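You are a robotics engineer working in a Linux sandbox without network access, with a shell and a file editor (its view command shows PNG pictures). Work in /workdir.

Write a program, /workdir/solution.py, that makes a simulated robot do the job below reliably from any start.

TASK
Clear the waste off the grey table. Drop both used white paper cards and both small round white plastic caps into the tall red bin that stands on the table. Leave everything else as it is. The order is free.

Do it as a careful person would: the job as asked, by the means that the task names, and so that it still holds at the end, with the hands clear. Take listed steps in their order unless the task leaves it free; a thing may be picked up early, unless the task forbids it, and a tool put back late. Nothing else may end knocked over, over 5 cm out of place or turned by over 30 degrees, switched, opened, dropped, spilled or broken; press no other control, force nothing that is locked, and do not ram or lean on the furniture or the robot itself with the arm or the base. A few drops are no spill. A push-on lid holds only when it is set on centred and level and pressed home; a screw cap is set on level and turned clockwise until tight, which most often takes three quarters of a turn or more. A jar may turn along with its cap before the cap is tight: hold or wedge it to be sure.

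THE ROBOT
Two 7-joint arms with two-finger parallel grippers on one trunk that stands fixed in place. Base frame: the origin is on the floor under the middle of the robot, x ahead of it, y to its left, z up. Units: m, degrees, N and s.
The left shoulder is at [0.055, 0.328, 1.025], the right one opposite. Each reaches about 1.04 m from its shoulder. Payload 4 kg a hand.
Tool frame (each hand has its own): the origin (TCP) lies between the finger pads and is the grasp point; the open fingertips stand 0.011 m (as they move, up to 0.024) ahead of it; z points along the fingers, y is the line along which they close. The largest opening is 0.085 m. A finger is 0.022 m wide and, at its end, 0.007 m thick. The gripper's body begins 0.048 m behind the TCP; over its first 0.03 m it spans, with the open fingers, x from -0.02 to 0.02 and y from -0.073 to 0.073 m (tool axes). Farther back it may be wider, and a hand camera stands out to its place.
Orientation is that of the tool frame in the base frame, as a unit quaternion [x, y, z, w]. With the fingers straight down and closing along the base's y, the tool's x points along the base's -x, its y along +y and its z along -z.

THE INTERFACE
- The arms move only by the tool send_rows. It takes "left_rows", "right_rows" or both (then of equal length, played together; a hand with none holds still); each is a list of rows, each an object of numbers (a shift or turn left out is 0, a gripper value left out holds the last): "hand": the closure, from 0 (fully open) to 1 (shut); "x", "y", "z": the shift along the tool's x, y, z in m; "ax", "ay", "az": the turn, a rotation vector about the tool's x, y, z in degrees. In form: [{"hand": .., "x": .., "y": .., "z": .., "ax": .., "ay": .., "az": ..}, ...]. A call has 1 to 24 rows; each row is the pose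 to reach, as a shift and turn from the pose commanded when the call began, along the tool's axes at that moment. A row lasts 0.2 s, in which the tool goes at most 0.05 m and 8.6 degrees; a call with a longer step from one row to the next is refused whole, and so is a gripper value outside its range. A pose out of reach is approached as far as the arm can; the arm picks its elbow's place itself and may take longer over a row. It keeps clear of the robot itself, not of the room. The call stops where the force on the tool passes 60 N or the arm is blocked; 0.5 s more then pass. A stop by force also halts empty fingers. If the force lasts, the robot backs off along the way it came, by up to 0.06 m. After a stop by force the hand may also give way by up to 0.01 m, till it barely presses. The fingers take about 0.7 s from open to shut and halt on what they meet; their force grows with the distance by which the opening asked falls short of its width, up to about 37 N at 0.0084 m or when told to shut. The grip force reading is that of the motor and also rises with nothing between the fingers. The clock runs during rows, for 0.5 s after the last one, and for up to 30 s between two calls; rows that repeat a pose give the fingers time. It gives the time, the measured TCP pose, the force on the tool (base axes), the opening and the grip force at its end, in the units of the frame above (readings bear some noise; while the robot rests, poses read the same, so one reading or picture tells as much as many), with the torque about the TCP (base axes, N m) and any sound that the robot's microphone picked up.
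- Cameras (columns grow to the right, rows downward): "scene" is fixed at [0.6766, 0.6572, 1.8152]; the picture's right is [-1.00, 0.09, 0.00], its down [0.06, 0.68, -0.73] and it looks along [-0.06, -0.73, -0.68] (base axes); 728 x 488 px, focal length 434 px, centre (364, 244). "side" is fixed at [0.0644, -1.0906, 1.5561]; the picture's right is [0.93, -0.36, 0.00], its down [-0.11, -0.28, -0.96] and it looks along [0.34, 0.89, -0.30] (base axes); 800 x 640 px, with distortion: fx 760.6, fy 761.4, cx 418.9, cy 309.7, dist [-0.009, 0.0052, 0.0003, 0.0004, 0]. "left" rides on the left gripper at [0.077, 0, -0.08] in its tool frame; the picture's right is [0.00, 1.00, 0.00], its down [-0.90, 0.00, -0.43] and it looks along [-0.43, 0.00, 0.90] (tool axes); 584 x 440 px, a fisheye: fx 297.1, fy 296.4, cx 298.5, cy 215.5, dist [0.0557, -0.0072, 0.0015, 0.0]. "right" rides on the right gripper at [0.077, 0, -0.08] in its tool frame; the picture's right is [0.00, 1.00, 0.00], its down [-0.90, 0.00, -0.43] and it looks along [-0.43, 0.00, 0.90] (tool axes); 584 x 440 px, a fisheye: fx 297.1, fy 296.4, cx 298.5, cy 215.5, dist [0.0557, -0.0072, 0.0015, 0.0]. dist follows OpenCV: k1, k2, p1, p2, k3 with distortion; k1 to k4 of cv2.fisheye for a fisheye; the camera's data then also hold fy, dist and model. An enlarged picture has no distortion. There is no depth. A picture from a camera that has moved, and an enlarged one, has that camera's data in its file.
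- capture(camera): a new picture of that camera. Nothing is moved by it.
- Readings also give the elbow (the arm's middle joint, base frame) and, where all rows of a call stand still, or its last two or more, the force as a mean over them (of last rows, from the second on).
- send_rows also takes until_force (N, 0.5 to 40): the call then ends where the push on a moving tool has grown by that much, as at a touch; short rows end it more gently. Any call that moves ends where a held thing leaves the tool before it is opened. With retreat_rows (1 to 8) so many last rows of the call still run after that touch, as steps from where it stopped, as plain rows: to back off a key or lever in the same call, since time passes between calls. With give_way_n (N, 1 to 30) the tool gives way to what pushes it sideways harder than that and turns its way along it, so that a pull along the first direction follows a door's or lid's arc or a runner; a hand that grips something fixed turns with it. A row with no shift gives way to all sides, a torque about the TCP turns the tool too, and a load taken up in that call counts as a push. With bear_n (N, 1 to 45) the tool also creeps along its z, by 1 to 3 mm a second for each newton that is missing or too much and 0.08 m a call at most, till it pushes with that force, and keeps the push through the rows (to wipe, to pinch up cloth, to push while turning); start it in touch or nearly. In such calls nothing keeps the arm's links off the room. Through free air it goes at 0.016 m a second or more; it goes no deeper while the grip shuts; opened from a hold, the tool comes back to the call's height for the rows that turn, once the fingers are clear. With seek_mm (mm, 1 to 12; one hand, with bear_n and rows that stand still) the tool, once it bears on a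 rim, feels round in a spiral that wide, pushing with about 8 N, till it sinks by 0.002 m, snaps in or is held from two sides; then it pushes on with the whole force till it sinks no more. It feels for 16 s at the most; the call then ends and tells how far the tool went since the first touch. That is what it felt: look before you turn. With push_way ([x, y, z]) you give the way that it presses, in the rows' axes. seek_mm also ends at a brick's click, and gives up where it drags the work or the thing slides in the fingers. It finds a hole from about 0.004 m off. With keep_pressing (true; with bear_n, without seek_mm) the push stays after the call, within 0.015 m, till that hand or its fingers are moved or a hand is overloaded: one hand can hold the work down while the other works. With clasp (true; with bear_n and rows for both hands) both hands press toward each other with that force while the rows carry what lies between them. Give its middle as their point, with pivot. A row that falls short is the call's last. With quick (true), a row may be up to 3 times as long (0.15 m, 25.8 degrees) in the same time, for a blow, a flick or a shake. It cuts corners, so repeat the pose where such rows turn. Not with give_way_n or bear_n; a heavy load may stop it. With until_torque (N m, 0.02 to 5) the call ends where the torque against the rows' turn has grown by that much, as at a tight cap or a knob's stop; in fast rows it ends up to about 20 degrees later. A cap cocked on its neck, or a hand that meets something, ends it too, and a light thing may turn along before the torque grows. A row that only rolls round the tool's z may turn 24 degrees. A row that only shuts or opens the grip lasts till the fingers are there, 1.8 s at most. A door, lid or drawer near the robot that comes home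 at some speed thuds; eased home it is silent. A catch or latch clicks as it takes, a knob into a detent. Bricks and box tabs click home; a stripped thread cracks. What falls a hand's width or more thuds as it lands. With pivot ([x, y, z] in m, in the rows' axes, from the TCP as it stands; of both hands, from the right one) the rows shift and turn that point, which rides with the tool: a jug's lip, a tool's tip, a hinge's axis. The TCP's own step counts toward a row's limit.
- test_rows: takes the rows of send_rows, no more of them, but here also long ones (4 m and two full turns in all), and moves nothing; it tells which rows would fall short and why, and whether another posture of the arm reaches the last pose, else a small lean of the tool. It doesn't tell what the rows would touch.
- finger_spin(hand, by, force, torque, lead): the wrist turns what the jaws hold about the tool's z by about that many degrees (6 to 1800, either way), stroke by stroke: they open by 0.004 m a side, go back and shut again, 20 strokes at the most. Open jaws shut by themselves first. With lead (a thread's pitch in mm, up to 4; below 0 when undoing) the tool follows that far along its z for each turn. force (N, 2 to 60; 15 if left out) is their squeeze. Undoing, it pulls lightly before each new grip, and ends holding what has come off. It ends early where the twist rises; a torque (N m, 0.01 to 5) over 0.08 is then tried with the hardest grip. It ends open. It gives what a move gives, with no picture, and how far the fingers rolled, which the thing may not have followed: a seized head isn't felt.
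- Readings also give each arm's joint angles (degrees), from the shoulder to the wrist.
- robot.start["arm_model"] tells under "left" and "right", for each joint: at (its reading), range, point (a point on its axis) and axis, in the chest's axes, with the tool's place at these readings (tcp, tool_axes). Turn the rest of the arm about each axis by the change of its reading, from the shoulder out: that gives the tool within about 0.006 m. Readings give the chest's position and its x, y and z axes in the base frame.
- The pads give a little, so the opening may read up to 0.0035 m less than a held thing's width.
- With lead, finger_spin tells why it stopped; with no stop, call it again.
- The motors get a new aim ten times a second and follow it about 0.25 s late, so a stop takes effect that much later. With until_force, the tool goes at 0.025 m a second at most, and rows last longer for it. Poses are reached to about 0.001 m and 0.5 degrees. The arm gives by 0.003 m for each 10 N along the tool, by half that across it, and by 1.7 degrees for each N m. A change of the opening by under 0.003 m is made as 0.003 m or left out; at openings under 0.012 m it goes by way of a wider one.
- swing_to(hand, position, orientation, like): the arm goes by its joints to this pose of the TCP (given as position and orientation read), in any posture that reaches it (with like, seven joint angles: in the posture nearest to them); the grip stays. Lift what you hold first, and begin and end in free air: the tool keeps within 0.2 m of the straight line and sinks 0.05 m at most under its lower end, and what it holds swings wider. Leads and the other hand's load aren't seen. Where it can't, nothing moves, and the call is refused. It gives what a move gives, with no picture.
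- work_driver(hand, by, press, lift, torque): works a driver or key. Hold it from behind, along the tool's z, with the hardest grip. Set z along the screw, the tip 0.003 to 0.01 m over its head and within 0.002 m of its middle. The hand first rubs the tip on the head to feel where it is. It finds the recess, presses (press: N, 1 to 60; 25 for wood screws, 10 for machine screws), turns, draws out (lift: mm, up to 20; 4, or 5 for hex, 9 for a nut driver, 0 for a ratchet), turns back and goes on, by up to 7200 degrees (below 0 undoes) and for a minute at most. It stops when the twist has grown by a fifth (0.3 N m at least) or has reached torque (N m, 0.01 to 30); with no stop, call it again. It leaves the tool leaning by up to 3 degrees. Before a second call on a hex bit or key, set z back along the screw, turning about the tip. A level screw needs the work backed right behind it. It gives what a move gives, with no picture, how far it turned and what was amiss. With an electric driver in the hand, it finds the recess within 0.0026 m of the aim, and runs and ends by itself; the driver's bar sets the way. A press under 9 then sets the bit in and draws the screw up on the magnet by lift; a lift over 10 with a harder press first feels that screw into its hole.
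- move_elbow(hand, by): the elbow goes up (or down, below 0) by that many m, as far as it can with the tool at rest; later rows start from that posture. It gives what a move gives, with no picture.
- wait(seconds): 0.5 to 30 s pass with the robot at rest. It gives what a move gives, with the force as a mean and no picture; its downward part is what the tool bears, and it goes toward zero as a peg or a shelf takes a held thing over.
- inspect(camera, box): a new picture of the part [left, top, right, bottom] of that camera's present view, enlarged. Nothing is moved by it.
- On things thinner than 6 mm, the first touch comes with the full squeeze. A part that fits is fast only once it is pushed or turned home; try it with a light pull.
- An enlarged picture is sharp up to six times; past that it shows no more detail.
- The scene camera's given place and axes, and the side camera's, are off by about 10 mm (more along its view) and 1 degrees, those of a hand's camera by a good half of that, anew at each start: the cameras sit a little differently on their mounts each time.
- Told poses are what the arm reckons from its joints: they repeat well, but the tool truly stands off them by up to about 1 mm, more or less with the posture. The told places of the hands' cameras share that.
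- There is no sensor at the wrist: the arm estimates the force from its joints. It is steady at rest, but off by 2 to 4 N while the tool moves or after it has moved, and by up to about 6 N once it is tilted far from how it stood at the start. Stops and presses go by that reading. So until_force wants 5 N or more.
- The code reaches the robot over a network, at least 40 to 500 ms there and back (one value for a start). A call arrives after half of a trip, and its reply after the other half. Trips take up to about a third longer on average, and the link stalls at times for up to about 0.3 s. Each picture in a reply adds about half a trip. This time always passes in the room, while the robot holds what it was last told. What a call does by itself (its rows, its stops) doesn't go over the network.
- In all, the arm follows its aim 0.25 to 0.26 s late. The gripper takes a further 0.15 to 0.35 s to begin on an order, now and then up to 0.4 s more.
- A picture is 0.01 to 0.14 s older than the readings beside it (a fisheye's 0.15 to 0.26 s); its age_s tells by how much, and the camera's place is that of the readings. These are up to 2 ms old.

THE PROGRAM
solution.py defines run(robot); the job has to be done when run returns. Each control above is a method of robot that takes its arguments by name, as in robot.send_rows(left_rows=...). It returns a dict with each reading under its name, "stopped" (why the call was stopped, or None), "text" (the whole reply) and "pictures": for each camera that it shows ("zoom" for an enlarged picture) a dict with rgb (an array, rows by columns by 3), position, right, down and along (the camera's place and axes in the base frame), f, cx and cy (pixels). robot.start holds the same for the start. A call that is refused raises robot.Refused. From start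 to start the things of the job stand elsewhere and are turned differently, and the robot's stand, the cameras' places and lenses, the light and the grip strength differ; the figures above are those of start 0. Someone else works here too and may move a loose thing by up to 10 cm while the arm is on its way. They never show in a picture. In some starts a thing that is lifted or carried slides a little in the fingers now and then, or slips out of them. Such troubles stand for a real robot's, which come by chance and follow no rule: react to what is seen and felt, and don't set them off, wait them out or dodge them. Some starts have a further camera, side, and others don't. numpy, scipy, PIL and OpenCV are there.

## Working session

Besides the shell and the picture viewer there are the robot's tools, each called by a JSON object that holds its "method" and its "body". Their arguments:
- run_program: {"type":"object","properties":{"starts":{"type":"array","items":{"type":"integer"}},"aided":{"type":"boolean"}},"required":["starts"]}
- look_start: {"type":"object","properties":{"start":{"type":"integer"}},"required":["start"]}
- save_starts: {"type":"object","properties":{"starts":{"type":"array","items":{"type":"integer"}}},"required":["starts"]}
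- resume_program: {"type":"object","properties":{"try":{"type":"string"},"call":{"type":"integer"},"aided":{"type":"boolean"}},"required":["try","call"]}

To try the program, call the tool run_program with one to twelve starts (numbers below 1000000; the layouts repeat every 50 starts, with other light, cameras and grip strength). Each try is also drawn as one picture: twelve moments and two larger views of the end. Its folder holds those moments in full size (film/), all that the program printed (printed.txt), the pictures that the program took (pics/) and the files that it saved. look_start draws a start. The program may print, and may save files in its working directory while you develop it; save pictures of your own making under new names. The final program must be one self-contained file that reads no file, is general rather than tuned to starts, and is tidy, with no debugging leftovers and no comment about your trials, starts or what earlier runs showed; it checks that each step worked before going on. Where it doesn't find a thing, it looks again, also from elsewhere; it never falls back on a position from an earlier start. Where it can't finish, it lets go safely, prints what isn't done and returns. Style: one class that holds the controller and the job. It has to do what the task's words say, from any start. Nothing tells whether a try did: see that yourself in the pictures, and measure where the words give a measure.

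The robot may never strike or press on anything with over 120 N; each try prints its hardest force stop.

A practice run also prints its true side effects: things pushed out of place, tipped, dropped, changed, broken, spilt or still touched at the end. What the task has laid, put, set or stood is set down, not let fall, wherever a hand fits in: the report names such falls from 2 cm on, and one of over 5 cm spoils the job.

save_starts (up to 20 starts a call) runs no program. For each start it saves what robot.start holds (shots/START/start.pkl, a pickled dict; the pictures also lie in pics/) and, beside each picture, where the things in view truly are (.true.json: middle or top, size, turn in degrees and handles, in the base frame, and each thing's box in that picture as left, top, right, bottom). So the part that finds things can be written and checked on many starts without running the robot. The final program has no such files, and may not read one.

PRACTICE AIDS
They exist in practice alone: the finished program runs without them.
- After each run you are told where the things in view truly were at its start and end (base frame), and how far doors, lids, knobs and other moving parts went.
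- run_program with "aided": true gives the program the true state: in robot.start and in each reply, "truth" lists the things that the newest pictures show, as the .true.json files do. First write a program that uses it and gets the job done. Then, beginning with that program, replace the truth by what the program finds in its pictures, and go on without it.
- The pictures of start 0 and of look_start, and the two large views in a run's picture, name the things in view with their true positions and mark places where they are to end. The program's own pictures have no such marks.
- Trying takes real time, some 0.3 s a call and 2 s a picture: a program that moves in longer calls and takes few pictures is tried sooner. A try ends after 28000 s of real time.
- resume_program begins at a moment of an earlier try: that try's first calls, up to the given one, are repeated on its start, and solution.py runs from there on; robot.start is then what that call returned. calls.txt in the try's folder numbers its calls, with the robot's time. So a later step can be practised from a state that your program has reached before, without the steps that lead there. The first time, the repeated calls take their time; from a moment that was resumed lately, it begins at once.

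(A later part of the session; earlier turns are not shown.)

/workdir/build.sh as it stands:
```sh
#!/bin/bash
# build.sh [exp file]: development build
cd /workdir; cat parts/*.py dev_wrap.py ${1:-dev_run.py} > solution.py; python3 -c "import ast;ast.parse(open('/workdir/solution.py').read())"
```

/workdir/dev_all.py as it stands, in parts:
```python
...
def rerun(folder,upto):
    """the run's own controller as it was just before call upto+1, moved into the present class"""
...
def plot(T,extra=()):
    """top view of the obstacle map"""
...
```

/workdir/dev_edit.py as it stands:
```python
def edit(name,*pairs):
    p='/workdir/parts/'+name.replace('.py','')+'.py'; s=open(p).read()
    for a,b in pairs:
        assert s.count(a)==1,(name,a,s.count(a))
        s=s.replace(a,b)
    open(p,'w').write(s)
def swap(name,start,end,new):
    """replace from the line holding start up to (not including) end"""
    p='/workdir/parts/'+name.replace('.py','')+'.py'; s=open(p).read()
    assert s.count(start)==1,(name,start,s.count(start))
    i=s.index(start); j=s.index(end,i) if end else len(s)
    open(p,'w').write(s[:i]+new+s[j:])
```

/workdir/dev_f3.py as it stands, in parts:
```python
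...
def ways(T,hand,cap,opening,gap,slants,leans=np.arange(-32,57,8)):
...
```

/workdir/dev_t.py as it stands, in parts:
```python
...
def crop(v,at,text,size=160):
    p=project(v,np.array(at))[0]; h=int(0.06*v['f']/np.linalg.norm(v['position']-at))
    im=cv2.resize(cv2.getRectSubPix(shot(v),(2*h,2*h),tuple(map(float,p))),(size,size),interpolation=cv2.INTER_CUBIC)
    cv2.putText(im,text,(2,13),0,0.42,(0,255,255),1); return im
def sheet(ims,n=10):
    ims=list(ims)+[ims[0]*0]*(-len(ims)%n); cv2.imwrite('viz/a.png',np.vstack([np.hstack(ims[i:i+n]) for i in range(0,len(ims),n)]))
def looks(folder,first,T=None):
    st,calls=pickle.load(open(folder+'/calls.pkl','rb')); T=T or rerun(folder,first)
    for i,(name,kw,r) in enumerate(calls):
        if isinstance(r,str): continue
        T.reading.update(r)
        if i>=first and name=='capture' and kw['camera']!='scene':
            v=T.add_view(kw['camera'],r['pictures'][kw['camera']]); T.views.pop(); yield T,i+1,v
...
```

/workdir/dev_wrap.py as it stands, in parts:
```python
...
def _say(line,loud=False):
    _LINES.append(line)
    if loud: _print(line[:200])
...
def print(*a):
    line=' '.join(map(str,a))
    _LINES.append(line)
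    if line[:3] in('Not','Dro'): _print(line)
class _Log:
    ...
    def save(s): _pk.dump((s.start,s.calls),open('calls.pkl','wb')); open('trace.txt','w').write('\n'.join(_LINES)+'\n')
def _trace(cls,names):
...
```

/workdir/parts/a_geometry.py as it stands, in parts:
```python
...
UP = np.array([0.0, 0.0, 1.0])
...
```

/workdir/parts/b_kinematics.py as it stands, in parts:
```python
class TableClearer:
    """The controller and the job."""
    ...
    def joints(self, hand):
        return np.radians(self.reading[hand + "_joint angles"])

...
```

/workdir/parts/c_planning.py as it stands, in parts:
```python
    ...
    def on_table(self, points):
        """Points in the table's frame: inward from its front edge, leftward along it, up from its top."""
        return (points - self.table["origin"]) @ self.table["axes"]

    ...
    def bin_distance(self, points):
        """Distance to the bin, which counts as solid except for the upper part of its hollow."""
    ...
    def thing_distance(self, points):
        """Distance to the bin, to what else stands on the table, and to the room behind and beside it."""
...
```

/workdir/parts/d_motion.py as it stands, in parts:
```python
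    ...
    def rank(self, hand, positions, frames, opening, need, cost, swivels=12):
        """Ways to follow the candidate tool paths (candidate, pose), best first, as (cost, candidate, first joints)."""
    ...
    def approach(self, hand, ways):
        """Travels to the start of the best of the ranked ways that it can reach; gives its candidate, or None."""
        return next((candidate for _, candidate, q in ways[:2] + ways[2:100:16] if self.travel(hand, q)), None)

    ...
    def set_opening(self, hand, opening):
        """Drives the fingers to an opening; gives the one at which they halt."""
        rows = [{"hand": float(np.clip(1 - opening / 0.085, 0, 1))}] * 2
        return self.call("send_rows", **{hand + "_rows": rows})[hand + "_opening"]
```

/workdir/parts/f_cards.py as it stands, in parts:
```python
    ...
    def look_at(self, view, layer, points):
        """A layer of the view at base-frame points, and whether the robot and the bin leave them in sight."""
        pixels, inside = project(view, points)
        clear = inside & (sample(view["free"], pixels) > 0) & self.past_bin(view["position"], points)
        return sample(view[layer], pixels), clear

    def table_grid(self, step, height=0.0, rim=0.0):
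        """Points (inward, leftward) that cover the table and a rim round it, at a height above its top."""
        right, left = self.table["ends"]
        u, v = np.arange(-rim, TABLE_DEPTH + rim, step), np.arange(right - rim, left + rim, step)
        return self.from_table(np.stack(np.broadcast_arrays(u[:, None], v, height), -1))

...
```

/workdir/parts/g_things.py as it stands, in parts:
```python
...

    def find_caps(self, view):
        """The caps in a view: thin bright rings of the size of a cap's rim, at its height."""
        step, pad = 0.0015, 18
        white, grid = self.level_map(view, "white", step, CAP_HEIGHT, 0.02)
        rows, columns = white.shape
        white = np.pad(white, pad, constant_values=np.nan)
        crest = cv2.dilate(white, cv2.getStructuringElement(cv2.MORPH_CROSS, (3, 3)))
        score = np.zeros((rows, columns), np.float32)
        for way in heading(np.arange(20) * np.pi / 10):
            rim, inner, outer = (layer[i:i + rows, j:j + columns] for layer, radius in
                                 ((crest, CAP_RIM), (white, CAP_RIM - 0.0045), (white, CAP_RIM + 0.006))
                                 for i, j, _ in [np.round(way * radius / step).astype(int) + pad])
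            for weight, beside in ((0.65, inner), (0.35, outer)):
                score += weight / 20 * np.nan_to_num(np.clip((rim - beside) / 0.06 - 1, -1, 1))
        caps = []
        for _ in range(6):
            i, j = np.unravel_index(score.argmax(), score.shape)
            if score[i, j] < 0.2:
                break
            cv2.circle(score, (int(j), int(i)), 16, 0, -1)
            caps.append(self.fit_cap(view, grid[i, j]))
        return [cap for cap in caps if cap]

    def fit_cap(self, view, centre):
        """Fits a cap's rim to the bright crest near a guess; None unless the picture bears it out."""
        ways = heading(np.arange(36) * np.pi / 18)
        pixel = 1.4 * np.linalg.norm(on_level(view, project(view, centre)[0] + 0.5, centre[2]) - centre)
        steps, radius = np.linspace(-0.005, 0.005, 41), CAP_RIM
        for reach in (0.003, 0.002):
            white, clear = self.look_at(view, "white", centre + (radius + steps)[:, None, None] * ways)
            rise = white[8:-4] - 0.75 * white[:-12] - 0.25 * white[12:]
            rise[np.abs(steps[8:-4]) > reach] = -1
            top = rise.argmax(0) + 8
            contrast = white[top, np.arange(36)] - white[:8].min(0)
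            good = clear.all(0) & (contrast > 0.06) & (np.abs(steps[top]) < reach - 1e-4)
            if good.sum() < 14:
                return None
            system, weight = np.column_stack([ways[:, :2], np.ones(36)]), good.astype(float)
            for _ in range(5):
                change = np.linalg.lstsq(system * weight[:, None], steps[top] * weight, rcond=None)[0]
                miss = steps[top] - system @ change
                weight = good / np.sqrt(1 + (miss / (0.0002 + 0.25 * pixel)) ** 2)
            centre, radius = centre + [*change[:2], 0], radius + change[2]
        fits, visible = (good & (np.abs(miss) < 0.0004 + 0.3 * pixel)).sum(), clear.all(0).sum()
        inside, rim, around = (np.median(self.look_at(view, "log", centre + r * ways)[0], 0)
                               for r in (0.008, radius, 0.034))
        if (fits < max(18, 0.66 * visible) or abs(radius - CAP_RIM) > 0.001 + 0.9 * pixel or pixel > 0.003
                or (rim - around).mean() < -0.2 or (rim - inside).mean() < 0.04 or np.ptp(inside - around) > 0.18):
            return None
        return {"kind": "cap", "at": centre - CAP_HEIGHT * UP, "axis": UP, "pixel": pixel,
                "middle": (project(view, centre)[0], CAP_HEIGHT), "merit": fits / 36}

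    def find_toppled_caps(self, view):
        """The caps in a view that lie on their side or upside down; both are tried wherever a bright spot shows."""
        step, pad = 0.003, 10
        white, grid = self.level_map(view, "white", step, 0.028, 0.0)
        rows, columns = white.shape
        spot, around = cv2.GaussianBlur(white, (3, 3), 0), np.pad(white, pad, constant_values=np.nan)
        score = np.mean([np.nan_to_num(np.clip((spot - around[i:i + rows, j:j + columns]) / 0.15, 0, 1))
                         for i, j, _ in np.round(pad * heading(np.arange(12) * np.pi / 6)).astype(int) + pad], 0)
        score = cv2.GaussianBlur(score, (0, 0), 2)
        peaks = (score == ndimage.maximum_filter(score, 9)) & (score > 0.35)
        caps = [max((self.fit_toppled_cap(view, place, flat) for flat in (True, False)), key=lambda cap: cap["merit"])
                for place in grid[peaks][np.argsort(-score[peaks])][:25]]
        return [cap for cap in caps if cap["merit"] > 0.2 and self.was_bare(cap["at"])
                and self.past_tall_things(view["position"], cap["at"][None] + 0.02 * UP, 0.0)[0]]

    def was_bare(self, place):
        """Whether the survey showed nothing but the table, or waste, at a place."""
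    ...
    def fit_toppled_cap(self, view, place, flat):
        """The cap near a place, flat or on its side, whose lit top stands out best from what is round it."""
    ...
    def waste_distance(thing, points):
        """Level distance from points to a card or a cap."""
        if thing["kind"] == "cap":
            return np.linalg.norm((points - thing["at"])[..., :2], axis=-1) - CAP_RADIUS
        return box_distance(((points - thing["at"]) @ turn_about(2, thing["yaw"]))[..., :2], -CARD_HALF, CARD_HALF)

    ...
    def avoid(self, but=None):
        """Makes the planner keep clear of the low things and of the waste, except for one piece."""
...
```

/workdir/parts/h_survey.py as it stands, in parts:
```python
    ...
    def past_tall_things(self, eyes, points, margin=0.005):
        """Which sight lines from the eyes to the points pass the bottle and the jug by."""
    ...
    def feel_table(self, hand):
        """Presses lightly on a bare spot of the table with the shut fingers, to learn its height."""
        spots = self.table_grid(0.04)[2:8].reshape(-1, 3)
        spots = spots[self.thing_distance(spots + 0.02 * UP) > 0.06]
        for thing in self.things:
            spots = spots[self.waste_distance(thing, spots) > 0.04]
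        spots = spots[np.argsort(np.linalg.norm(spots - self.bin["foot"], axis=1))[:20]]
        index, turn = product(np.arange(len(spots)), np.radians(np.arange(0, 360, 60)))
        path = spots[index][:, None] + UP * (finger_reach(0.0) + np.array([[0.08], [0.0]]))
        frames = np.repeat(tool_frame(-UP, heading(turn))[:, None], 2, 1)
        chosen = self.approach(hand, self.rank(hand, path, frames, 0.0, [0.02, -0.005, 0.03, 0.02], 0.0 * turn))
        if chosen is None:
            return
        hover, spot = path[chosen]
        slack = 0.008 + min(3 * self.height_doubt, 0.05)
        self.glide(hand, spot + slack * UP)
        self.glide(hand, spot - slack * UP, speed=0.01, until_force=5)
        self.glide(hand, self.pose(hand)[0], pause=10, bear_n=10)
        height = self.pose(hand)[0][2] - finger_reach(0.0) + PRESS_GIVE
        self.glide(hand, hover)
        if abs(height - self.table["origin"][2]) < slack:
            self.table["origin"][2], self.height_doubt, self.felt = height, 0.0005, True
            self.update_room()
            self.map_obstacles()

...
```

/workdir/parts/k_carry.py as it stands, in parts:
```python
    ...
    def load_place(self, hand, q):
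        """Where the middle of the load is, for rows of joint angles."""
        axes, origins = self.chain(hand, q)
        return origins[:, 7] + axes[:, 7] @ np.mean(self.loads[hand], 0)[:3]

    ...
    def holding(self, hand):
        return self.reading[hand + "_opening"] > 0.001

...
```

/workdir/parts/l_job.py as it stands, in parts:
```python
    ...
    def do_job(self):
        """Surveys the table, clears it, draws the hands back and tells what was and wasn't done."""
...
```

```bash
cd /workdir && grep -h "^feel_table" runs/035_*/trace.txt | grep -o "z=[0-9.]*" | tr '\n' ' '; echo; for x in "127 46 54" "127 84 91" "161 50 59"; do set -- $x; echo "--- $1"; awk -v a=$2 -v b=$3 '{ if (match($0,/\[[0-9]+ /)||match($0,/call=[0-9]+/)) { s=substr($0,RSTART,RLENGTH); gsub(/[^0-9]/,"",s); if (s+0>=a && s+0<=b) print substr($0,1,170) } }' runs/035_start$1/trace.txt; done
```

```text
z=0.8396 z=0.8402 z=0.8429 z=0.8403 z=0.8402 z=0.8403 
--- 127
  [46 send_rows] t=124 p=[0.609, -0.282, 0.94] F=[0.5, -0.3, -0.9] op=0.0659  
  [47 swing_to] t=130 p=[0.613, -0.234, 0.946] F=[-0.6, -0.9, 0.7] op=0.0659  
  [48 swing_to] t=135 p=[0.615, -0.184, 0.954] F=[-0.2, -0.4, -0.4] op=0.0659  
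  [49 wait] t=136 p=[0.615, -0.184, 0.954] F=[-0.3, -0.4, -0.5] op=0.0659  
seen_again call=50 t=136 cpu=1.1 [[0.616, -0.174]] -> True 
  [51 send_rows] t=140 p=[0.614, -0.181, 0.908] F=[-0.2, 0.3, 0.4] op=0.0659  
  [52 wait] t=141 p=[0.614, -0.181, 0.909] F=[-0.1, 0.4, 0.5] op=0.0659  
seen_again call=53 t=141 cpu=0.6 [[0.616, -0.174]] -> False 
  [54 send_rows] t=144 p=[0.615, -0.185, 0.954] F=[-0.1, -0.8, -0.6] op=0.0659  
take_cap call=54 t=144 cpu=3.8 [[0.616, -0.174]] -> False 
--- 127
  [84 swing_to] t=205 p=[0.844, -0.273, 1.356] F=[0.4, -1.0, 3.1] op=0.0669  
  [85 swing_to] t=207 p=[0.88, -0.229, 0.945] F=[1.1, -0.4, 1.3] op=0.0669  
  [86 wait] t=208 p=[0.88, -0.229, 0.945] F=[1.2, -0.5, 1.3] op=0.0669  
seen_again call=87 t=208 cpu=0.7 [[0.927, -0.223]] -> True 
  [88 send_rows] t=212 p=[0.902, -0.225, 0.906] F=[1.8, 0.2, 1.1] op=0.0669  
  [89 wait] t=213 p=[0.902, -0.225, 0.906] F=[1.7, 0.3, 1.2] op=0.0669  
seen_again call=90 t=213 cpu=0.5 [[0.927, -0.223]] -> False 
  [91 send_rows] t=216 p=[0.881, -0.229, 0.946] F=[1.2, -1.5, -0.3] op=0.0669  
take_cap call=91 t=216 cpu=1.4 [[0.927, -0.223]] -> False 
--- 161
  [50 swing_to] t=122 p=[0.711, -0.22, 1.003] F=[0.2, -2.2, -0.7] op=0.0659  
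  [51 swing_to] t=126 p=[0.504, -0.302, 1.004] F=[-1.0, -0.5, -1.3] op=0.0659  
  [52 swing_to] t=130 p=[0.247, -0.34, 0.987] F=[-0.1, -1.1, -1.7] op=0.0659  
  [53 swing_to] t=132 p=[0.211, -0.623, 0.954] F=[-0.5, -1.8, -0.8] op=0.0659  
  [54 wait] t=133 p=[0.211, -0.623, 0.954] F=[-0.4, -1.8, -0.5] op=0.0659  
seen_again call=55 t=133 cpu=0.6 [[0.194, -0.625]] -> True 
  [56 send_rows] t=136 p=[0.203, -0.623, 0.91] F=[-1.0, -1.3, -0.5] op=0.0659  
  [57 wait] t=137 p=[0.203, -0.623, 0.91] F=[-1.0, -1.1, -0.6] op=0.0659  
seen_again call=58 t=137 cpu=0.4 [[0.194, -0.625]] -> False 
  [59 send_rows] t=139 p=[0.211, -0.622, 0.955] F=[-0.6, -2.3, -0.7] op=0.0659  
take_cap call=59 t=139 cpu=2.5 [[0.194, -0.625]] -> False 
```

```bash
cd /workdir && cat > dev_j.py <<'EOF'
from dev_t import *
ims=[]
for folder,n,at in (('runs/035_start127',53,[0.616,-0.174,0.85]),('runs/035_start127',90,[0.927,-0.223,0.85]),('runs/035_start161',58,[0.194,-0.625,0.85])):
    for T,i,v in looks(folder,n-1):
        print(i,[(s['at'].round(3),round(s['merit'],2)) for s in T.find_caps(v)])
        ims.append(crop(v,at,str(i),330)); break
sheet(ims,3)
EOF
python dev_j.py; grep -A1 "^feel_table" runs/035_start161/trace.txt | cut -c1-200;  grep -B7 "^feel_table" runs/035_start161/trace.txt | cut -c1-200; grep -B5 "^feel_table" runs/035_start128/trace.txt | cut -c1-200
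```

```text
53 [(array([ 0.699, -0.211,  0.84 ]), np.float64(1.0))]
90 []
58 [(array([ 0.114, -0.642,  0.84 ]), np.float64(1.0))]
feel_table call=47 t=112 cpu=5.1  -> None z=0.8403 yaw=-45.05 u0=0.5017 bin=[ 0.561 -0.652] 46.7 tall=[[0.365, -0.79], [0.142, -0.758]] mount=[-0.0031 -0.0002  0.0032  0.001   0.0049  0.0007]
     things=[('card', [0.295, -0.682], 2.0), ('card', [0.306, -0.444], 2.0), ('cap', [0.195, -0.625], 2.0), ('cap', [0.454, -0.821], 1.0)]
  [41 swing_to] t=98 p=[0.433, -0.346, 1.553] F=[-1.2, -1.4, 0.6] op=0.0000  
  [42 swing_to] t=100 p=[0.66, -0.351, 1.29] F=[-0.4, -2.0, -0.5] op=0.0000  
  [43 swing_to] t=102 p=[0.722, -0.271, 0.946] F=[-2.2, -1.1, 0.0] op=0.0000  
  [44 send_rows] t=104 p=[0.721, -0.271, 0.883] F=[-2.5, -1.9, -1.3] op=0.0000  
  [45 send_rows] t=107 p=[0.721, -0.271, 0.864] F=[-0.9, -1.5, 1.8] op=0.0000  stopped in row 13 (right hand): the force on the tool changed by as much as was asked; the
  [46 send_rows] t=110 p=[0.722, -0.271, 0.864] F=[-3.8, -1.7, 10.3] op=0.0000  
  [47 send_rows] t=112 p=[0.722, -0.271, 0.94] F=[-2.0, -0.8, 1.1] op=0.0000  
feel_table call=47 t=112 cpu=5.1  -> None z=0.8403 yaw=-45.05 u0=0.5017 bin=[ 0.561 -0.652] 46.7 tall=[[0.365, -0.79], [0.142, -0.758]] mount=[-0.0031 -0.0002  0.0032  0.001   0.0049  0.0007]
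  [35 swing_to] t=85 p=[0.611, -0.162, 0.943] F=[-0.9, -0.3, 0.4] op=0.0000  
  [36 send_rows] t=87 p=[0.612, -0.162, 0.878] F=[-1.3, 0.2, -0.3] op=0.0000  
  [37 send_rows] t=90 p=[0.612, -0.163, 0.864] F=[-1.9, -0.6, 0.3] op=0.0000  stopped in row 11 (right hand): the force on the tool changed by as much as was asked; the
  [38 send_rows] t=93 p=[0.612, -0.163, 0.864] F=[-5.2, -1.3, 10.6] op=0.0000  
  [39 send_rows] t=95 p=[0.612, -0.162, 0.937] F=[-1.4, 0.2, -0.4] op=0.0000  
feel_table call=39 t=95 cpu=1.8  -> None z=0.8402 yaw=0.17 u0=0.4507 bin=[ 0.869 -0.057] 2.6 tall=[[0.77, -0.301], [0.587, -0.436]] mount=[ 0.0031  0.004  -0.0045 -0.0059  0.0037 -0.0022]
```

View /workdir/viz/a.png

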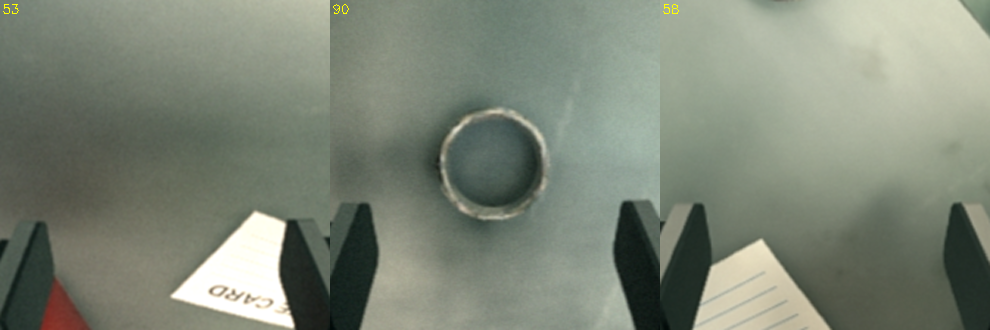

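```bash
cd /workdir && grep -B6 "^feel_table" runs/035_start153/trace.txt | cut -c1-200; grep "^survey" runs/035_start153/trace.txt | cut -c1-80; cat > dev_j.py <<'EOF'
from dev_t import *
import inspect
src=open('parts/g_things.py').read()
src=src[src.index('    def find_caps'):src.index('    def find_toppled')].replace("        if (fits <","        print('fit',fits,visible,radius,pixel,(rim - around).mean(),(rim - inside).mean(),np.ptp(inside - around),np.abs(miss).round(4))\n        if (fits <").replace("            if good.sum() < 14","            print('good',good.sum(),contrast.round(2))\n            if good.sum() < 14").replace("            if score[i, j] < 0.2","            print('score',score[i,j],grid[i,j])\n            if score[i, j] < 0.2")
ns=dict(globals()); exec('class X:\n'+src,ns)
TableClearer.find_caps=ns['X'].find_caps; TableClearer.fit_cap=ns['X'].fit_cap
for T,i,v in looks('runs/035_start127',89):
    T.find_caps(v); break
EOF
python dev_j.py
```

```text
  [27 wait] t=59 p=[0.494, 0.063, 1.17] F=[1.2, -0.7, 2.4] op=0.0000  
  [30 swing_to] t=64 p=[0.464, -0.263, 1.139] F=[1.3, 0.5, 1.5] op=0.0000  
  [31 swing_to] t=66 p=[0.64, -0.362, 1.165] F=[0.1, 2.0, 0.4] op=0.0000  
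  [32 wait] t=67 p=[0.639, -0.362, 1.166] F=[-0.1, 1.2, 0.8] op=0.0000  
survey call=34 t=67 cpu=11.0  -> None z=0.8429 yaw=-0.16 u0=0.4488 bin=[ 0.794 -0.049] -8.4 tall=[[0.766, -0.305], [0.583, -0.436]] mount=[ 0.0034 -0.003  -0.005  -0.0034 -0.011   0.0134]
     things=[('card', [0.529, -0.063], 2.0), ('card', [0.529, 0.096], 2.0), ('cap', [0.518, -0.25], 2.0), ('cap', [0.618, -0.269], 2.0), ('card', [0.98, -0.51], 0.0)]
feel_table call=34 t=67 cpu=0.0  -> None z=0.8429 yaw=-0.16 u0=0.4488 bin=[ 0.794 -0.049] -8.4 tall=[[0.766, -0.305], [0.583, -0.436]] mount=[ 0.0034 -0.003  -0.005  -0.0034 -0.011   0.0134]
survey call=34 t=67 cpu=11.0  -> None z=0.8429 yaw=-0.16 u0=0.4488 bin=[ 0.794 -
score 0.9408149 [ 0.9257 -0.2223  0.8596]
good 31 [0.75 0.65 0.41 0.46 0.64 0.82 0.59 0.36 0.42 0.52 0.6  0.7  0.71 0.52 0.43 0.81 0.33 0.36 0.59 0.73 0.47 0.82 0.45 0.7  0.42 1.13 1.25 1.02 1.09 1.22 1.31 1.18 1.07
 0.97 0.84 0.7 ]
good 31 [0.72 0.7  0.39 0.42 0.64 0.73 0.71 0.48 0.32 0.61 0.42 0.6  0.78 0.63 0.46 0.5  0.55 0.66 0.77 0.75 0.6  0.5  0.71 0.75 0.48 1.21 1.18 1.04 1.07 1.31 1.3  1.2  1.03
 0.92 0.89 0.74]
fit 23 36 0.017355818606349827 0.0005021917025609658 0.052113693 0.40018097 0.105573654 [0.0004 0.0004 0.0008 0.0003 0.0003 0.0003 0.0002 0.0001 0.0004 0.0005 0.0003 0.0001 0.0002 0.     0.0009 0.0011 0.001  0.001  0.0012 0.0012 0.0012 0.0012 0.     0.
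 0.0013 0.0011 0.0008 0.     0.0006 0.0002 0.0005 0.0002 0.0001 0.0002 0.     0.    ]
score 0.21567725 [ 0.8976 -0.1321  0.8596]
good 6 [ 0.1   0.04  0.04  0.02  0.03  0.03  0.03  0.07  0.04 -0.03  0.05  0.03  0.05  0.01 -0.03  0.04  0.05  0.1   0.    0.04  0.19  0.3   0.35  0.18  0.18  0.17  0.13  0.09
  0.12  0.15  0.13  0.28  0.27  0.17  0.09  0.05]
score 0.20820872 [ 0.9198 -0.1982  0.8596]
good 19 [ 0.14  0.12  0.08  0.16  0.09  0.09  0.11  0.1   0.07  0.02 -0.05  0.01  0.02  0.    0.05  0.06  0.06  0.07  0.06  0.09  0.05  0.03  0.03  0.04  0.39 -0.01  0.01  0.1
  0.12  0.15  0.19  0.07 -0.03  0.51  0.15  0.19]
good 16 [ 0.16  0.14  0.09  0.17  0.1   0.11  0.13  0.11  0.06  0.02 -0.05  0.    0.01  0.05  0.06  0.06  0.07  0.07  0.07  0.11  0.05  0.04  0.04  0.04  0.4  -0.08 -0.07  0.1
  0.15  0.18  0.2   0.07 -0.06  0.66  0.18  0.18]
fit 9 31 0.017248686232942262 0.0005029741724488084 -0.027945995 0.14254682 0.07078743 [0.0003 0.0016 0.0022 0.0014 0.0024 0.0024 0.0002 0.0003 0.0015 0.002  0.0016 0.0006 0.0006 0.0018 0.0009 0.0012 0.0007 0.0002 0.0005 0.0011 0.001  0.0009 0.0006 0.0013
 0.001  0.0005 0.0025 0.001  0.0013 0.0004 0.0008 0.     0.0006 0.0023 0.0004 0.0001]
score 0.16544169 [ 0.9321 -0.1278  0.8596]
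```

```bash
cd /workdir && python - <<'EOF'
from dev_edit import *
edit('g_things',("(good & (np.abs(miss) < 0.0004 + 0.3 * pixel)).sum()","(good & (np.abs(miss) < max(0.001, 0.0004 + 0.3 * pixel))).sum()"))
EOF
for f in runs/0[23]*/trace.txt; do grep -H "^feel_table" $f | grep "cpu=0.[0-3]" | cut -c1-100; done; cat > dev_j.py <<'EOF'
from dev_t import *
T=rerun('runs/035_start153',34); T.avoid(); plot(T)
spots = T.table_grid(0.04)[2:8].reshape(-1, 3); d=T.thing_distance(spots + 0.02 * UP)
w=np.min([T.waste_distance(t,spots) for t in T.things],0)
ok=(d>0.06)&(w>0.04); print(ok.sum(), spots[ok][:30,:2].round(2).tolist())
EOF
python dev_j.py
```

```text
runs/030_start115/trace.txt:feel_table call=32 t=62 cpu=0.0  -> None z=0.8405 yaw=0.06 u0=0.4500 bin
runs/035_start153/trace.txt:feel_table call=34 t=67 cpu=0.0  -> None z=0.8429 yaw=-0.16 u0=0.4488 bi
2 [[0.53, -0.57], [0.73, -0.49]]
```

View /workdir/viz/a.png

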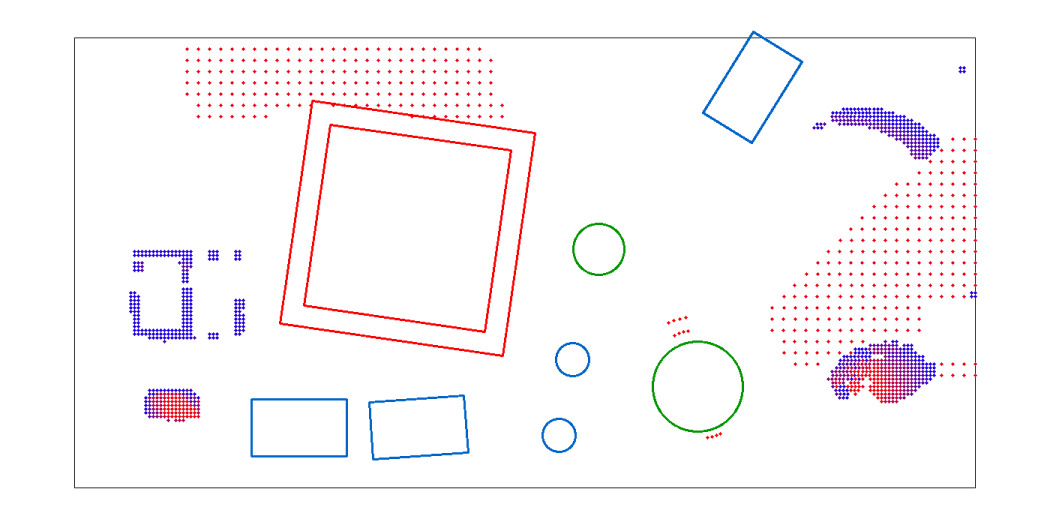

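```bash
cd /workdir && python - <<'EOF'
from dev_edit import *
edit('h_survey',('''        spots = self.table_grid(0.04)[2:8].reshape(-1, 3)
        spots = spots[self.thing_distance(spots + 0.02 * UP) > 0.06]
        for thing in self.things:
            spots = spots[self.waste_distance(thing, spots) > 0.04]
        spots = spots[np.argsort(np.linalg.norm(spots - self.bin["foot"], axis=1))[:20]]
''','''        spots = self.table_grid(0.02)[2:16].reshape(-1, 3)
        spots = spots[self.thing_distance(spots + 0.02 * UP) > 0.045]
        for thing in self.things:
            spots = spots[self.waste_distance(thing, spots) > 0.035]
        spots = spots[np.argsort(np.linalg.norm(spots - self.bin["foot"], axis=1))[:100]]
'''),('''        chosen = self.approach(hand, self.rank(hand, path, frames, 0.0, [0.02, -0.005, 0.03, 0.02], 0.0 * turn))
''','''        chosen = self.approach(hand, self.rank(hand, path, frames, 0.0, [0.02, -0.005, 0.025, 0.02], 0.005 * index))
'''))
EOF
cat > dev_j.py <<'EOF'
from dev_t import *
for f,n in (('runs/035_start153',34),('runs/030_start115',32),('runs/035_start128',31)):
    T=rerun(f,n); T.survey_views=[1]; T.avoid()
    def ap(hand,ways): print(len(ways),[round(w[0],2) for w in ways[:3]]); return None
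    T.approach=ap; t=time.time(); T.feel_table('right'); print(time.time()-t)
EOF
python dev_j.py; cat > dev_slip.py <<'EOF'
_trace(TableClearer,[n for n in 'survey feel_table take_cap take_card drag_card seen_again bin_load search rest bin_shift'.split() if hasattr(TableClearer,n)])
_rng=np.random.default_rng()
_swing=TableClearer.swing
def _slipping(self,hand,goal):
    ok=_swing(self,hand,goal)
    if len(self.loads[hand])==1 and self.holding(hand) and getattr(self,'slips',0)<3 and _rng.random()<0.55:
        p=self.load_place(hand,self.joints(hand))[0]
        if self.on_table(p)[0]>0.1 and self.bin_distance(p*[1,1,0]+[0,0,1.2])>0.0:
            self.slips=getattr(self,'slips',0)+1
            _say('FORCED DROP call %d at %s'%(len(self.robot.calls),p.round(2).tolist()),True)
            self.set_opening(hand,0.05); self.set_opening(hand,0.0); return False
    return ok
TableClearer.swing=_slipping
def run(robot):
    robot=_Log(robot)
    try: TableClearer(robot).do_job()
    finally: robot.save()
EOF
./build.sh dev_slip.py
```

```text
494 [np.float64(0.37), np.float64(0.38), np.float64(0.41)]
0.13045191764831543
1085 [np.float64(0.23), np.float64(0.24), np.float64(0.24)]
0.2613356113433838
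2875 [np.float64(0.28), np.float64(0.29), np.float64(0.3)]
0.6874592304229736
```

{"method": "run_program", "body": {"starts": [160,163,164,165,166,167]}}

```text
start 160: the program ran to its end; ended at 1018 s after 409 calls; force stops 0; side effects: blanking cap on the floor; picture: runs/036_start160/film.png
truly, at the start (base frame, m): blanking cap middle [0.531, -0.156, 0.85], turned 41.0 degrees; scrap bin middle [0.868, 0.029, 1.05], turned 14.0 degrees; blanking cap middle [0.625, -0.164, 0.85], turned 58.0 degrees; route card middle [0.484, 0.263, 0.841], turned -91.0 degrees; route card middle [0.519, 0.043, 0.841], turned 133.0 degrees; measuring jug middle [0.6, -0.38, 0.912], turned 20.0 degrees; rubber stamp middle [0.6, 0.396, 0.879], turned -90.0 degrees; bottle cap middle [0.77, -0.25, 1.023], turned -90.0 degrees
truly, at the end (base frame, m): blanking cap middle [0.61, -0.283, 0.86], turned -3.0 degrees; scrap bin middle [0.868, 0.029, 1.05], turned 14.0 degrees; blanking cap middle [0.383, 1.109, 0.02], turned -33.0 degrees; route card middle [0.825, -0.038, 0.845], turned 100.0 degrees; route card middle [0.937, -0.012, 0.845], turned -163.0 degrees
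FORCED DROP call 54 at [0.55, -0.08, 1.09]
bin_load call=56 t=136 cpu=1.1  -> False 
search call=87 t=216 cpu=15.3  -> None [('card', [0.518, 0.043], 2.0), ('card', [0.483, 0.264], 2.0), ('cap', [0.623, -0.165], 2.0)]
  [98 send_rows] t=242 p=[0.624, -0.164, 0.953] F=[1.2, 0.9, -1.6] op=0.0264  stopped in row 6 (right hand): the held thing left the tool; the commanded pose is now the
bin_load call=99 t=243 cpu=0.4  -> False 
search call=228 t=538 cpu=20.5  -> None [('cap', [0.611, -0.171], 2.0)]
search call=269 t=640 cpu=20.5  -> None [('cap', [0.611, -0.172], 2.0)]
FORCED DROP call 288 at [0.64, -0.16, 1.28]
  [290 send_rows] t=688 p=[0.635, -0.162, 1.293] F=[0.4, -0.8, -1.3] op=0.0000 thud 
bin_load call=290 t=688 cpu=1.3  -> False 
search call=324 t=773 cpu=18.5  -> None []
search call=361 t=880 cpu=24.1  -> None []
search call=405 t=998 cpu=23.7  -> None [('card', [0.895, -0.628], 0.1)]
Not done: 2 cap(s) could not be found on the table.
Dropped into the bin: 2 cards and 0 caps.

start 163: the program ran to its end; ended at 762 s after 358 calls; force stops 0; side effects: none; picture: runs/036_start163/film.png
truly, at the start (base frame, m): blanking cap middle [0.284, -0.642, 0.85], turned 87.0 degrees; scrap bin middle [0.651, -0.611, 1.05], turned -141.0 degrees; blanking cap middle [0.478, -0.783, 0.85], turned 53.0 degrees; route card middle [0.46, -0.295, 0.841], turned 50.0 degrees; route card middle [0.38, -0.446, 0.841], turned 39.0 degrees; measuring jug middle [0.156, -0.764, 0.912], turned -25.0 degrees; bottle cap middle [0.368, -0.792, 1.023], turned -135.0 degrees; gear oil bottle middle [0.368, -0.792, 0.934], turned -135.0 degrees; rusty washer middle [0.005, -0.928, 0.845], turned 135.0 degrees; scrap tin middle [-0.014, -0.933, 0.865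], turned 135.0 degrees; rusty washer middle [-0.028, -0.919, 0.845], turned 135.0 degrees
truly, at the end (base frame, m): blanking cap middle [0.652, -0.599, 0.856], turned -63.0 degrees; scrap bin middle [0.651, -0.611, 1.05], turned -141.0 degrees; route card middle [0.65, -0.645, 0.845], turned 133.0 degrees; route card middle [0.733, -0.6, 0.845], turned -35.0 degrees; measuring jug middle [0.156, -0.764, 0.912], turned -25.0 degrees; bottle cap middle [0.368, -0.792, 1.023], turned -135.0 degrees; gear oil bottle middle [0.368, -0.792, 0.934], turned -135.0 degrees; scrap tin middle [-0.014, -0.933, 0.865], turned 135.0 degrees
FORCED DROP call 62 at [0.28, -0.7, 1.15]
bin_load call=64 t=151 cpu=4.5  -> False 
search call=73 t=173 cpu=4.8  -> None [('card', [0.381, -0.447], 2.0), ('card', [0.461, -0.295], 2.0), ('card', [0.197, -1.154], 0.5), ('cap', [0.478, -0.784], 1.5), ('cap', [0.431, -0.598], 1.1)]
FORCED DROP call 91 at [0.39, -0.66, 1.28]
  [92 send_rows] t=216 p=[0.379, -0.659, 1.289] F=[-1.5, -2.1, 0.8] op=0.0499 thud 
bin_load call=93 t=218 cpu=4.8  -> False 
search call=104 t=249 cpu=5.7  -> None [('card', [0.38, -0.446], 2.0), ('card', [0.461, -0.295], 2.0), ('card', [0.197, -1.154], 0.3), ('cap', [0.477, -0.782], 2.0), ('cap', [0.238, -0.789], 1.0)]
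FORCED DROP call 137 at [0.3, -0.7, 1.11]
bin_load call=139 t=318 cpu=4.2  -> False 
search call=176 t=406 cpu=18.1  -> None [('card', [0.381, -0.446], 2.0), ('card', [0.461, -0.295], 2.0), ('cap', [0.477, -0.782], 2.0), ('cap', [0.451, -0.808], 0.3), ('cap', [0.414, -0.493], 0.6)]
take_cap call=186 t=426 cpu=1.5 [[0.479, -0.786]] -> False 
search call=286 t=626 cpu=10.2  -> None [('cap', [0.479, -0.786], 1.2), ('cap', [0.47, -0.746], 0.9)]
search call=357 t=753 cpu=9.7  -> None []
Dropped into the bin: 2 cards and 2 caps.

start 164: the program ran to its end; ended at 699 s after 318 calls; force stops 0; side effects: none; picture: runs/036_start164/film.png
truly, at the start (base frame, m): blanking cap middle [0.485, -0.287, 0.85], turned 161.0 degrees; scrap bin middle [0.703, -0.024, 1.05], turned -92.0 degrees; blanking cap middle [0.66, -0.251, 0.85], turned -6.0 degrees; route card middle [0.49, 0.1, 0.841], turned -90.0 degrees; route card middle [0.49, -0.06, 0.841], turned -86.0 degrees; rubber stamp middle [0.52, 0.27, 0.879], turned -90.0 degrees; measuring jug middle [0.6, -0.43, 0.912], turned 20.0 degrees; bottle cap middle [0.77, -0.3, 1.023], turned -90.0 degrees; ink pad middle [0.67, 0.25, 0.848], turned -180.0 degrees
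truly, at the end (base frame, m): blanking cap middle [0.681, -0.049, 0.854], turned 3.0 degrees; scrap bin middle [0.703, -0.024, 1.05], turned -92.0 degrees; blanking cap middle [0.782, 0.064, 0.854], turned -136.0 degrees; route card middle [0.735, -0.002, 0.845], turned 106.0 degrees; route card middle [0.719, -0.031, 0.86], turned 152.0 degrees
take_cap call=53 t=134 cpu=3.3 [[0.485, -0.287]] -> False 
FORCED DROP call 69 at [0.55, -0.29, 1.22]
  [70 send_rows] t=164 p=[0.545, -0.292, 1.236] F=[1.0, -0.8, -0.1] op=0.0499 thud, thud 
bin_load call=71 t=166 cpu=4.4  -> False 
search call=75 t=174 cpu=3.0  -> None [('card', [0.489, -0.06], 2.0), ('card', [0.489, 0.1], 2.0), ('cap', [0.659, -0.251], 2.0), ('cap', [0.528, -0.266], 1.0)]
FORCED DROP call 91 at [0.58, -0.31, 1.26]
  [92 send_rows] t=208 p=[0.574, -0.31, 1.273] F=[1.2, -1.2, 0.4] op=0.0499 thud 
bin_load call=93 t=211 cpu=5.3  -> False 
search call=97 t=218 cpu=3.5  -> None [('card', [0.489, -0.06], 2.0), ('card', [0.489, 0.1], 2.0), ('cap', [0.659, -0.252], 2.0), ('cap', [0.608, -0.345], 1.0)]
FORCED DROP call 110 at [0.56, -0.32, 1.01]
bin_load call=112 t=255 cpu=4.9  -> False 
search call=121 t=281 cpu=5.6  -> None [('card', [0.489, -0.06], 2.0), ('card', [0.489, 0.1], 2.0), ('cap', [0.659, -0.252], 2.0), ('cap', [0.562, -0.314], 0.9), ('cap', [0.811, -0.564], 0.3)]
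  [138 swing_to] t=318 p=[0.569, -0.289, 1.182] F=[2.4, -0.7, 0.6] op=0.0000 thud stopped (right hand): the held thing left the tool; the commanded pose is now the measured
bin_load call=138 t=318 cpu=4.9  -> False 
search call=149 t=351 cpu=5.9  -> None [('card', [0.49, -0.059], 2.0), ('card', [0.489, 0.1], 2.0), ('cap', [0.659, -0.252], 2.0), ('cap', [0.583, -0.33], 1.1), ('cap', [0.781, -0.762], 0.1), ('cap', 
  [233 swing_to] REFUSED it found no way there; nothing moved
  [234 swing_to] REFUSED it found no way there; nothing moved
  [247 swing_to] REFUSED it found no way there; nothing moved
search call=316 t=688 cpu=9.3  -> None [('cap', [0.781, -0.762], 0.1), ('cap', [0.742, -0.762], 0.2), ('card', [0.903, -0.356], 0.1)]
Dropped into the bin: 2 cards and 2 caps.

start 165: the program ran to its end; ended at 1077 s after 485 calls; force stops 0; side effects: blanking cap on the floor; picture: runs/036_start165/film.png
truly, at the start (base frame, m): blanking cap middle [0.628, -0.23, 0.85], turned -45.0 degrees; scrap bin middle [0.77, -0.034, 1.05], turned -180.0 degrees; blanking cap middle [0.492, -0.303, 0.85], turned -85.0 degrees; route card middle [0.538, 0.082, 0.841], turned 92.0 degrees; route card middle [0.507, -0.174, 0.841], turned -43.0 degrees; measuring jug middle [0.6, -0.43, 0.912], turned 20.0 degrees; rubber stamp middle [0.6, 0.236, 0.879], turned -90.0 degrees; bottle cap middle [0.77, -0.3, 1.023], turned -90.0 degrees
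truly, at the end (base frame, m): blanking cap middle [0.807, -0.041, 0.864], turned 34.0 degrees; scrap bin middle [0.77, -0.034, 1.05], turned 180.0 degrees; blanking cap middle [0.138, -0.42, 0.01], turned -61.0 degrees; route card middle [0.797, -0.101, 0.845], turned 158.0 degrees; route card middle [0.722, 0.017, 0.845], turned -20.0 degrees
FORCED DROP call 56 at [0.56, -0.3, 1.17]
  [58 send_rows] t=121 p=[0.549, -0.307, 1.181] F=[-3.5, 0.8, -0.5] op=0.0000 thud 
bin_load call=58 t=121 cpu=3.4  -> False 
search call=97 t=214 cpu=14.8  -> None [('card', [0.538, 0.081], 2.0), ('card', [0.507, -0.174], 2.0), ('cap', [0.628, -0.231], 2.0)]
FORCED DROP call 111 at [0.64, -0.27, 1.02]
  [112 send_rows] t=248 p=[0.642, -0.268, 1.038] F=[0.0, 0.4, -0.5] op=0.0497 thud 
bin_load call=113 t=250 cpu=4.1  -> False 
search call=258 t=538 cpu=20.2  -> None [('cap', [0.64, -0.266], 2.0)]
search call=307 t=660 cpu=18.6  -> None [('cap', [0.64, -0.266], 2.0)]
FORCED DROP call 322 at [0.63, -0.29, 1.0]
  [323 send_rows] t=700 p=[0.623, -0.289, 1.015] F=[-1.1, 0.9, 0.2] op=0.0499 thud 
bin_load call=324 t=702 cpu=3.6  -> False 
search call=359 t=786 cpu=19.9  -> None [('cap', [0.611, -0.35], 1.4)]
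search call=434 t=944 cpu=23.7  -> None []
search call=482 t=1061 cpu=21.3  -> None []
Not done: 1 cap(s) could not be found on the table.
Dropped into the bin: 2 cards and 1 caps.

start 166: the program ran to its end; ended at 937 s after 415 calls; force stops 0; side effects: none; picture: runs/036_start166/film.png
truly, at the start (base frame, m): blanking cap middle [0.435, 0.014, 0.85], turned 78.0 degrees; scrap bin middle [0.794, 0.042, 1.05], turned 6.0 degrees; blanking cap middle [0.709, -0.437, 0.85], turned 151.0 degrees; route card middle [0.485, 0.25, 0.841], turned 116.0 degrees; route card middle [0.545, -0.114, 0.841], turned 66.0 degrees; measuring jug middle [0.55, -0.38, 0.912], turned 20.0 degrees; rubber stamp middle [0.602, 0.32, 0.879], turned -90.0 degrees; bottle cap middle [0.72, -0.25, 1.023], turned -90.0 degrees; gear oil bottle middle [0.72, -0.25, 0.934], turned -90.0 degrees; scrap tin middle [0.55, -0.62, 0.865], turned 180.0 degrees
truly, at the end (base frame, m): blanking cap middle [0.828, 0.032, 0.856], turned -77.0 degrees; scrap bin middle [0.794, 0.042, 1.05], turned 5.0 degrees; blanking cap middle [0.836, 0.077, 0.854], turned 118.0 degrees; route card middle [0.808, -0.009, 0.845], turned -53.0 degrees; route card middle [0.739, -0.016, 0.847], turned 73.0 degrees
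take_cap call=52 t=127 cpu=3.6 [[0.437, 0.013]] -> False 
FORCED DROP call 68 at [0.53, 0.03, 1.24]
bin_load call=70 t=157 cpu=2.7  -> False 
search call=79 t=178 cpu=4.3  -> None [('card', [0.546, -0.115], 2.0), ('card', [0.486, 0.249], 2.0), ('cap', [0.71, -0.438], 2.0), ('cap', [0.618, 0.166], 1.1)]
FORCED DROP call 94 at [0.53, 0.05, 1.16]
bin_load call=96 t=212 cpu=2.6  -> False 
search call=111 t=246 cpu=9.3  -> None [('card', [0.546, -0.116], 2.0), ('card', [0.486, 0.249], 2.0), ('cap', [0.71, -0.438], 2.0), ('cap', [0.464, -0.048], 1.1)]
take_cap call=117 t=261 cpu=3.3 [[0.464, -0.048]] -> False 
search call=127 t=284 cpu=5.8  -> None [('card', [0.546, -0.116], 2.0), ('card', [0.486, 0.249], 2.0), ('cap', [0.71, -0.438], 1.7), ('cap', [0.463, -0.047], 1.2)]
FORCED DROP call 140 at [0.75, -0.38, 1.0]
bin_load call=142 t=318 cpu=2.3  -> False 
search call=146 t=326 cpu=4.1  -> None [('card', [0.546, -0.116], 2.0), ('card', [0.486, 0.249], 2.0), ('cap', [0.463, -0.047], 1.2), ('cap', [0.753, -0.387], 0.9)]
take_cap call=275 t=568 cpu=3.0 [[0.461, -0.049]] -> False 
search call=288 t=604 cpu=8.8  -> None [('cap', [0.464, -0.047], 1.0)]
take_cap call=294 t=620 cpu=3.2 [[0.464, -0.047]] -> False 
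search call=327 t=711 cpu=17.9  -> None []
search call=356 t=793 cpu=17.6  -> None [('cap', [0.463, -0.048], 1.1)]
take_cap call=362 t=814 cpu=2.8 [[0.463, -0.048]] -> False 
search call=373 t=840 cpu=11.5  -> None [('cap', [0.462, -0.047], 1.1)]
search call=413 t=924 cpu=12.7  -> None []
Dropped into the bin: 2 cards and 2 caps.

start 167: the program ran to its end; ended at 820 s after 390 calls; force stops 0; side effects: none; picture: runs/036_start167/film.png
truly, at the start (base frame, m): blanking cap middle [0.48, -0.077, 0.85], turned 130.0 degrees; scrap bin middle [0.832, -0.02, 1.05], turned 179.0 degrees; blanking cap middle [0.625, -0.193, 0.85], turned 45.0 degrees; route card middle [0.507, 0.175, 0.841], turned -17.0 degrees; route card middle [0.579, 0.041, 0.841], turned -164.0 degrees; measuring jug middle [0.6, -0.38, 0.912], turned 20.0 degrees; rubber stamp middle [0.6, 0.274, 0.879], turned -90.0 degrees; bottle cap middle [0.77, -0.25, 1.023], turned -90.0 degrees
truly, at the end (base frame, m): blanking cap middle [0.887, -0.167, 0.86], turned -149.0 degrees; scrap bin middle [0.832, -0.02, 1.05], turned 179.0 degrees; blanking cap middle [0.757, 0.028, 0.854], turned -77.0 degrees; route card middle [0.786, -0.075, 0.845], turned -40.0 degrees; route card middle [0.776, -0.058, 0.848], turned -173.0 degrees
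FORCED DROP call 59 at [0.56, -0.13, 1.26]
bin_load call=61 t=126 cpu=2.6  -> False 
search call=69 t=145 cpu=4.8  -> None [('card', [0.578, 0.04], 2.0), ('card', [0.506, 0.174], 2.0), ('cap', [0.623, -0.193], 2.0), ('cap', [0.616, -0.099], 1.1)]
FORCED DROP call 81 at [0.59, -0.08, 1.01]
bin_load call=83 t=172 cpu=2.2  -> False 
search call=91 t=189 cpu=5.5  -> None [('card', [0.578, 0.039], 2.0), ('card', [0.506, 0.174], 2.0), ('cap', [0.623, -0.192], 2.0), ('cap', [0.683, -0.22], 1.1)]
take_cap call=105 t=225 cpu=4.6 [[0.624, -0.193]] -> False 
FORCED DROP call 117 at [0.58, -0.1, 1.03]
bin_load call=119 t=249 cpu=2.3  -> False 
search call=127 t=269 cpu=5.8  -> None [('card', [0.578, 0.041], 2.0), ('card', [0.506, 0.174], 2.0), ('cap', [0.681, -0.214], 2.0), ('card', [0.86, -0.305], 0.2), ('cap', [0.571, -0.121], 1.1)]
  [170 swing_to] t=344 p=[0.554, -0.214, 1.161] F=[0.8, -1.3, -0.6] op=0.0000 thud stopped (right hand): the held thing left the tool; the commanded pose is now the measured
bin_load call=170 t=344 cpu=2.5  -> False 
search call=208 t=429 cpu=16.9  -> None [('card', [0.579, 0.041], 2.0), ('card', [0.507, 0.174], 2.0)]
search call=337 t=690 cpu=21.4  -> None []
search call=386 t=804 cpu=21.1  -> None []
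Not done: 1 cap(s) could not be found on the table.
Dropped into the bin: 2 cards and 1 caps.
```

```bash
cd /workdir && cat > dev_j.py <<'EOF'
from dev_t import *
ims=[]
for folder,at,first,last in (('runs/036_start160',[0.61,-0.283,0.86],290,999),('runs/036_start167',[0.887,-0.167,0.86],170,999),('runs/036_start166',[0.463,-0.047,0.86],96,375)):
    row=[]; at=np.array(at)
    for T,i,v in looks(folder,first):
        if i<last and np.linalg.norm(v['position']-at)<0.62 and T.look_at(v,'white',at[None])[1][0]:
            f=[T.fit_toppled_cap(v,at,fl) for fl in (True,False)]; s=max(f,key=lambda c:c['merit'])
            got=[c for c in T.find_toppled_caps(v) if np.linalg.norm(c['at'][:2]-at[:2])<0.03]
            row.append(crop(v,at,'%d m%.2f b%d t%d g%d'%(i,s['merit'],T.was_bare(s['at']),T.past_tall_things(v['position'],s['at'][None]+0.02*UP,0)[0],len(got)),140))
    print(len(row)); row=row[:20]; ims+=row+[row[0]*0]*(-len(row)%10) if row else []
sheet(ims)
EOF
python dev_j.py
```

```text
diverged at 55: send_rows vs capture
14
diverged at 60: send_rows vs capture
7
diverged at 69: send_rows vs capture
24
```

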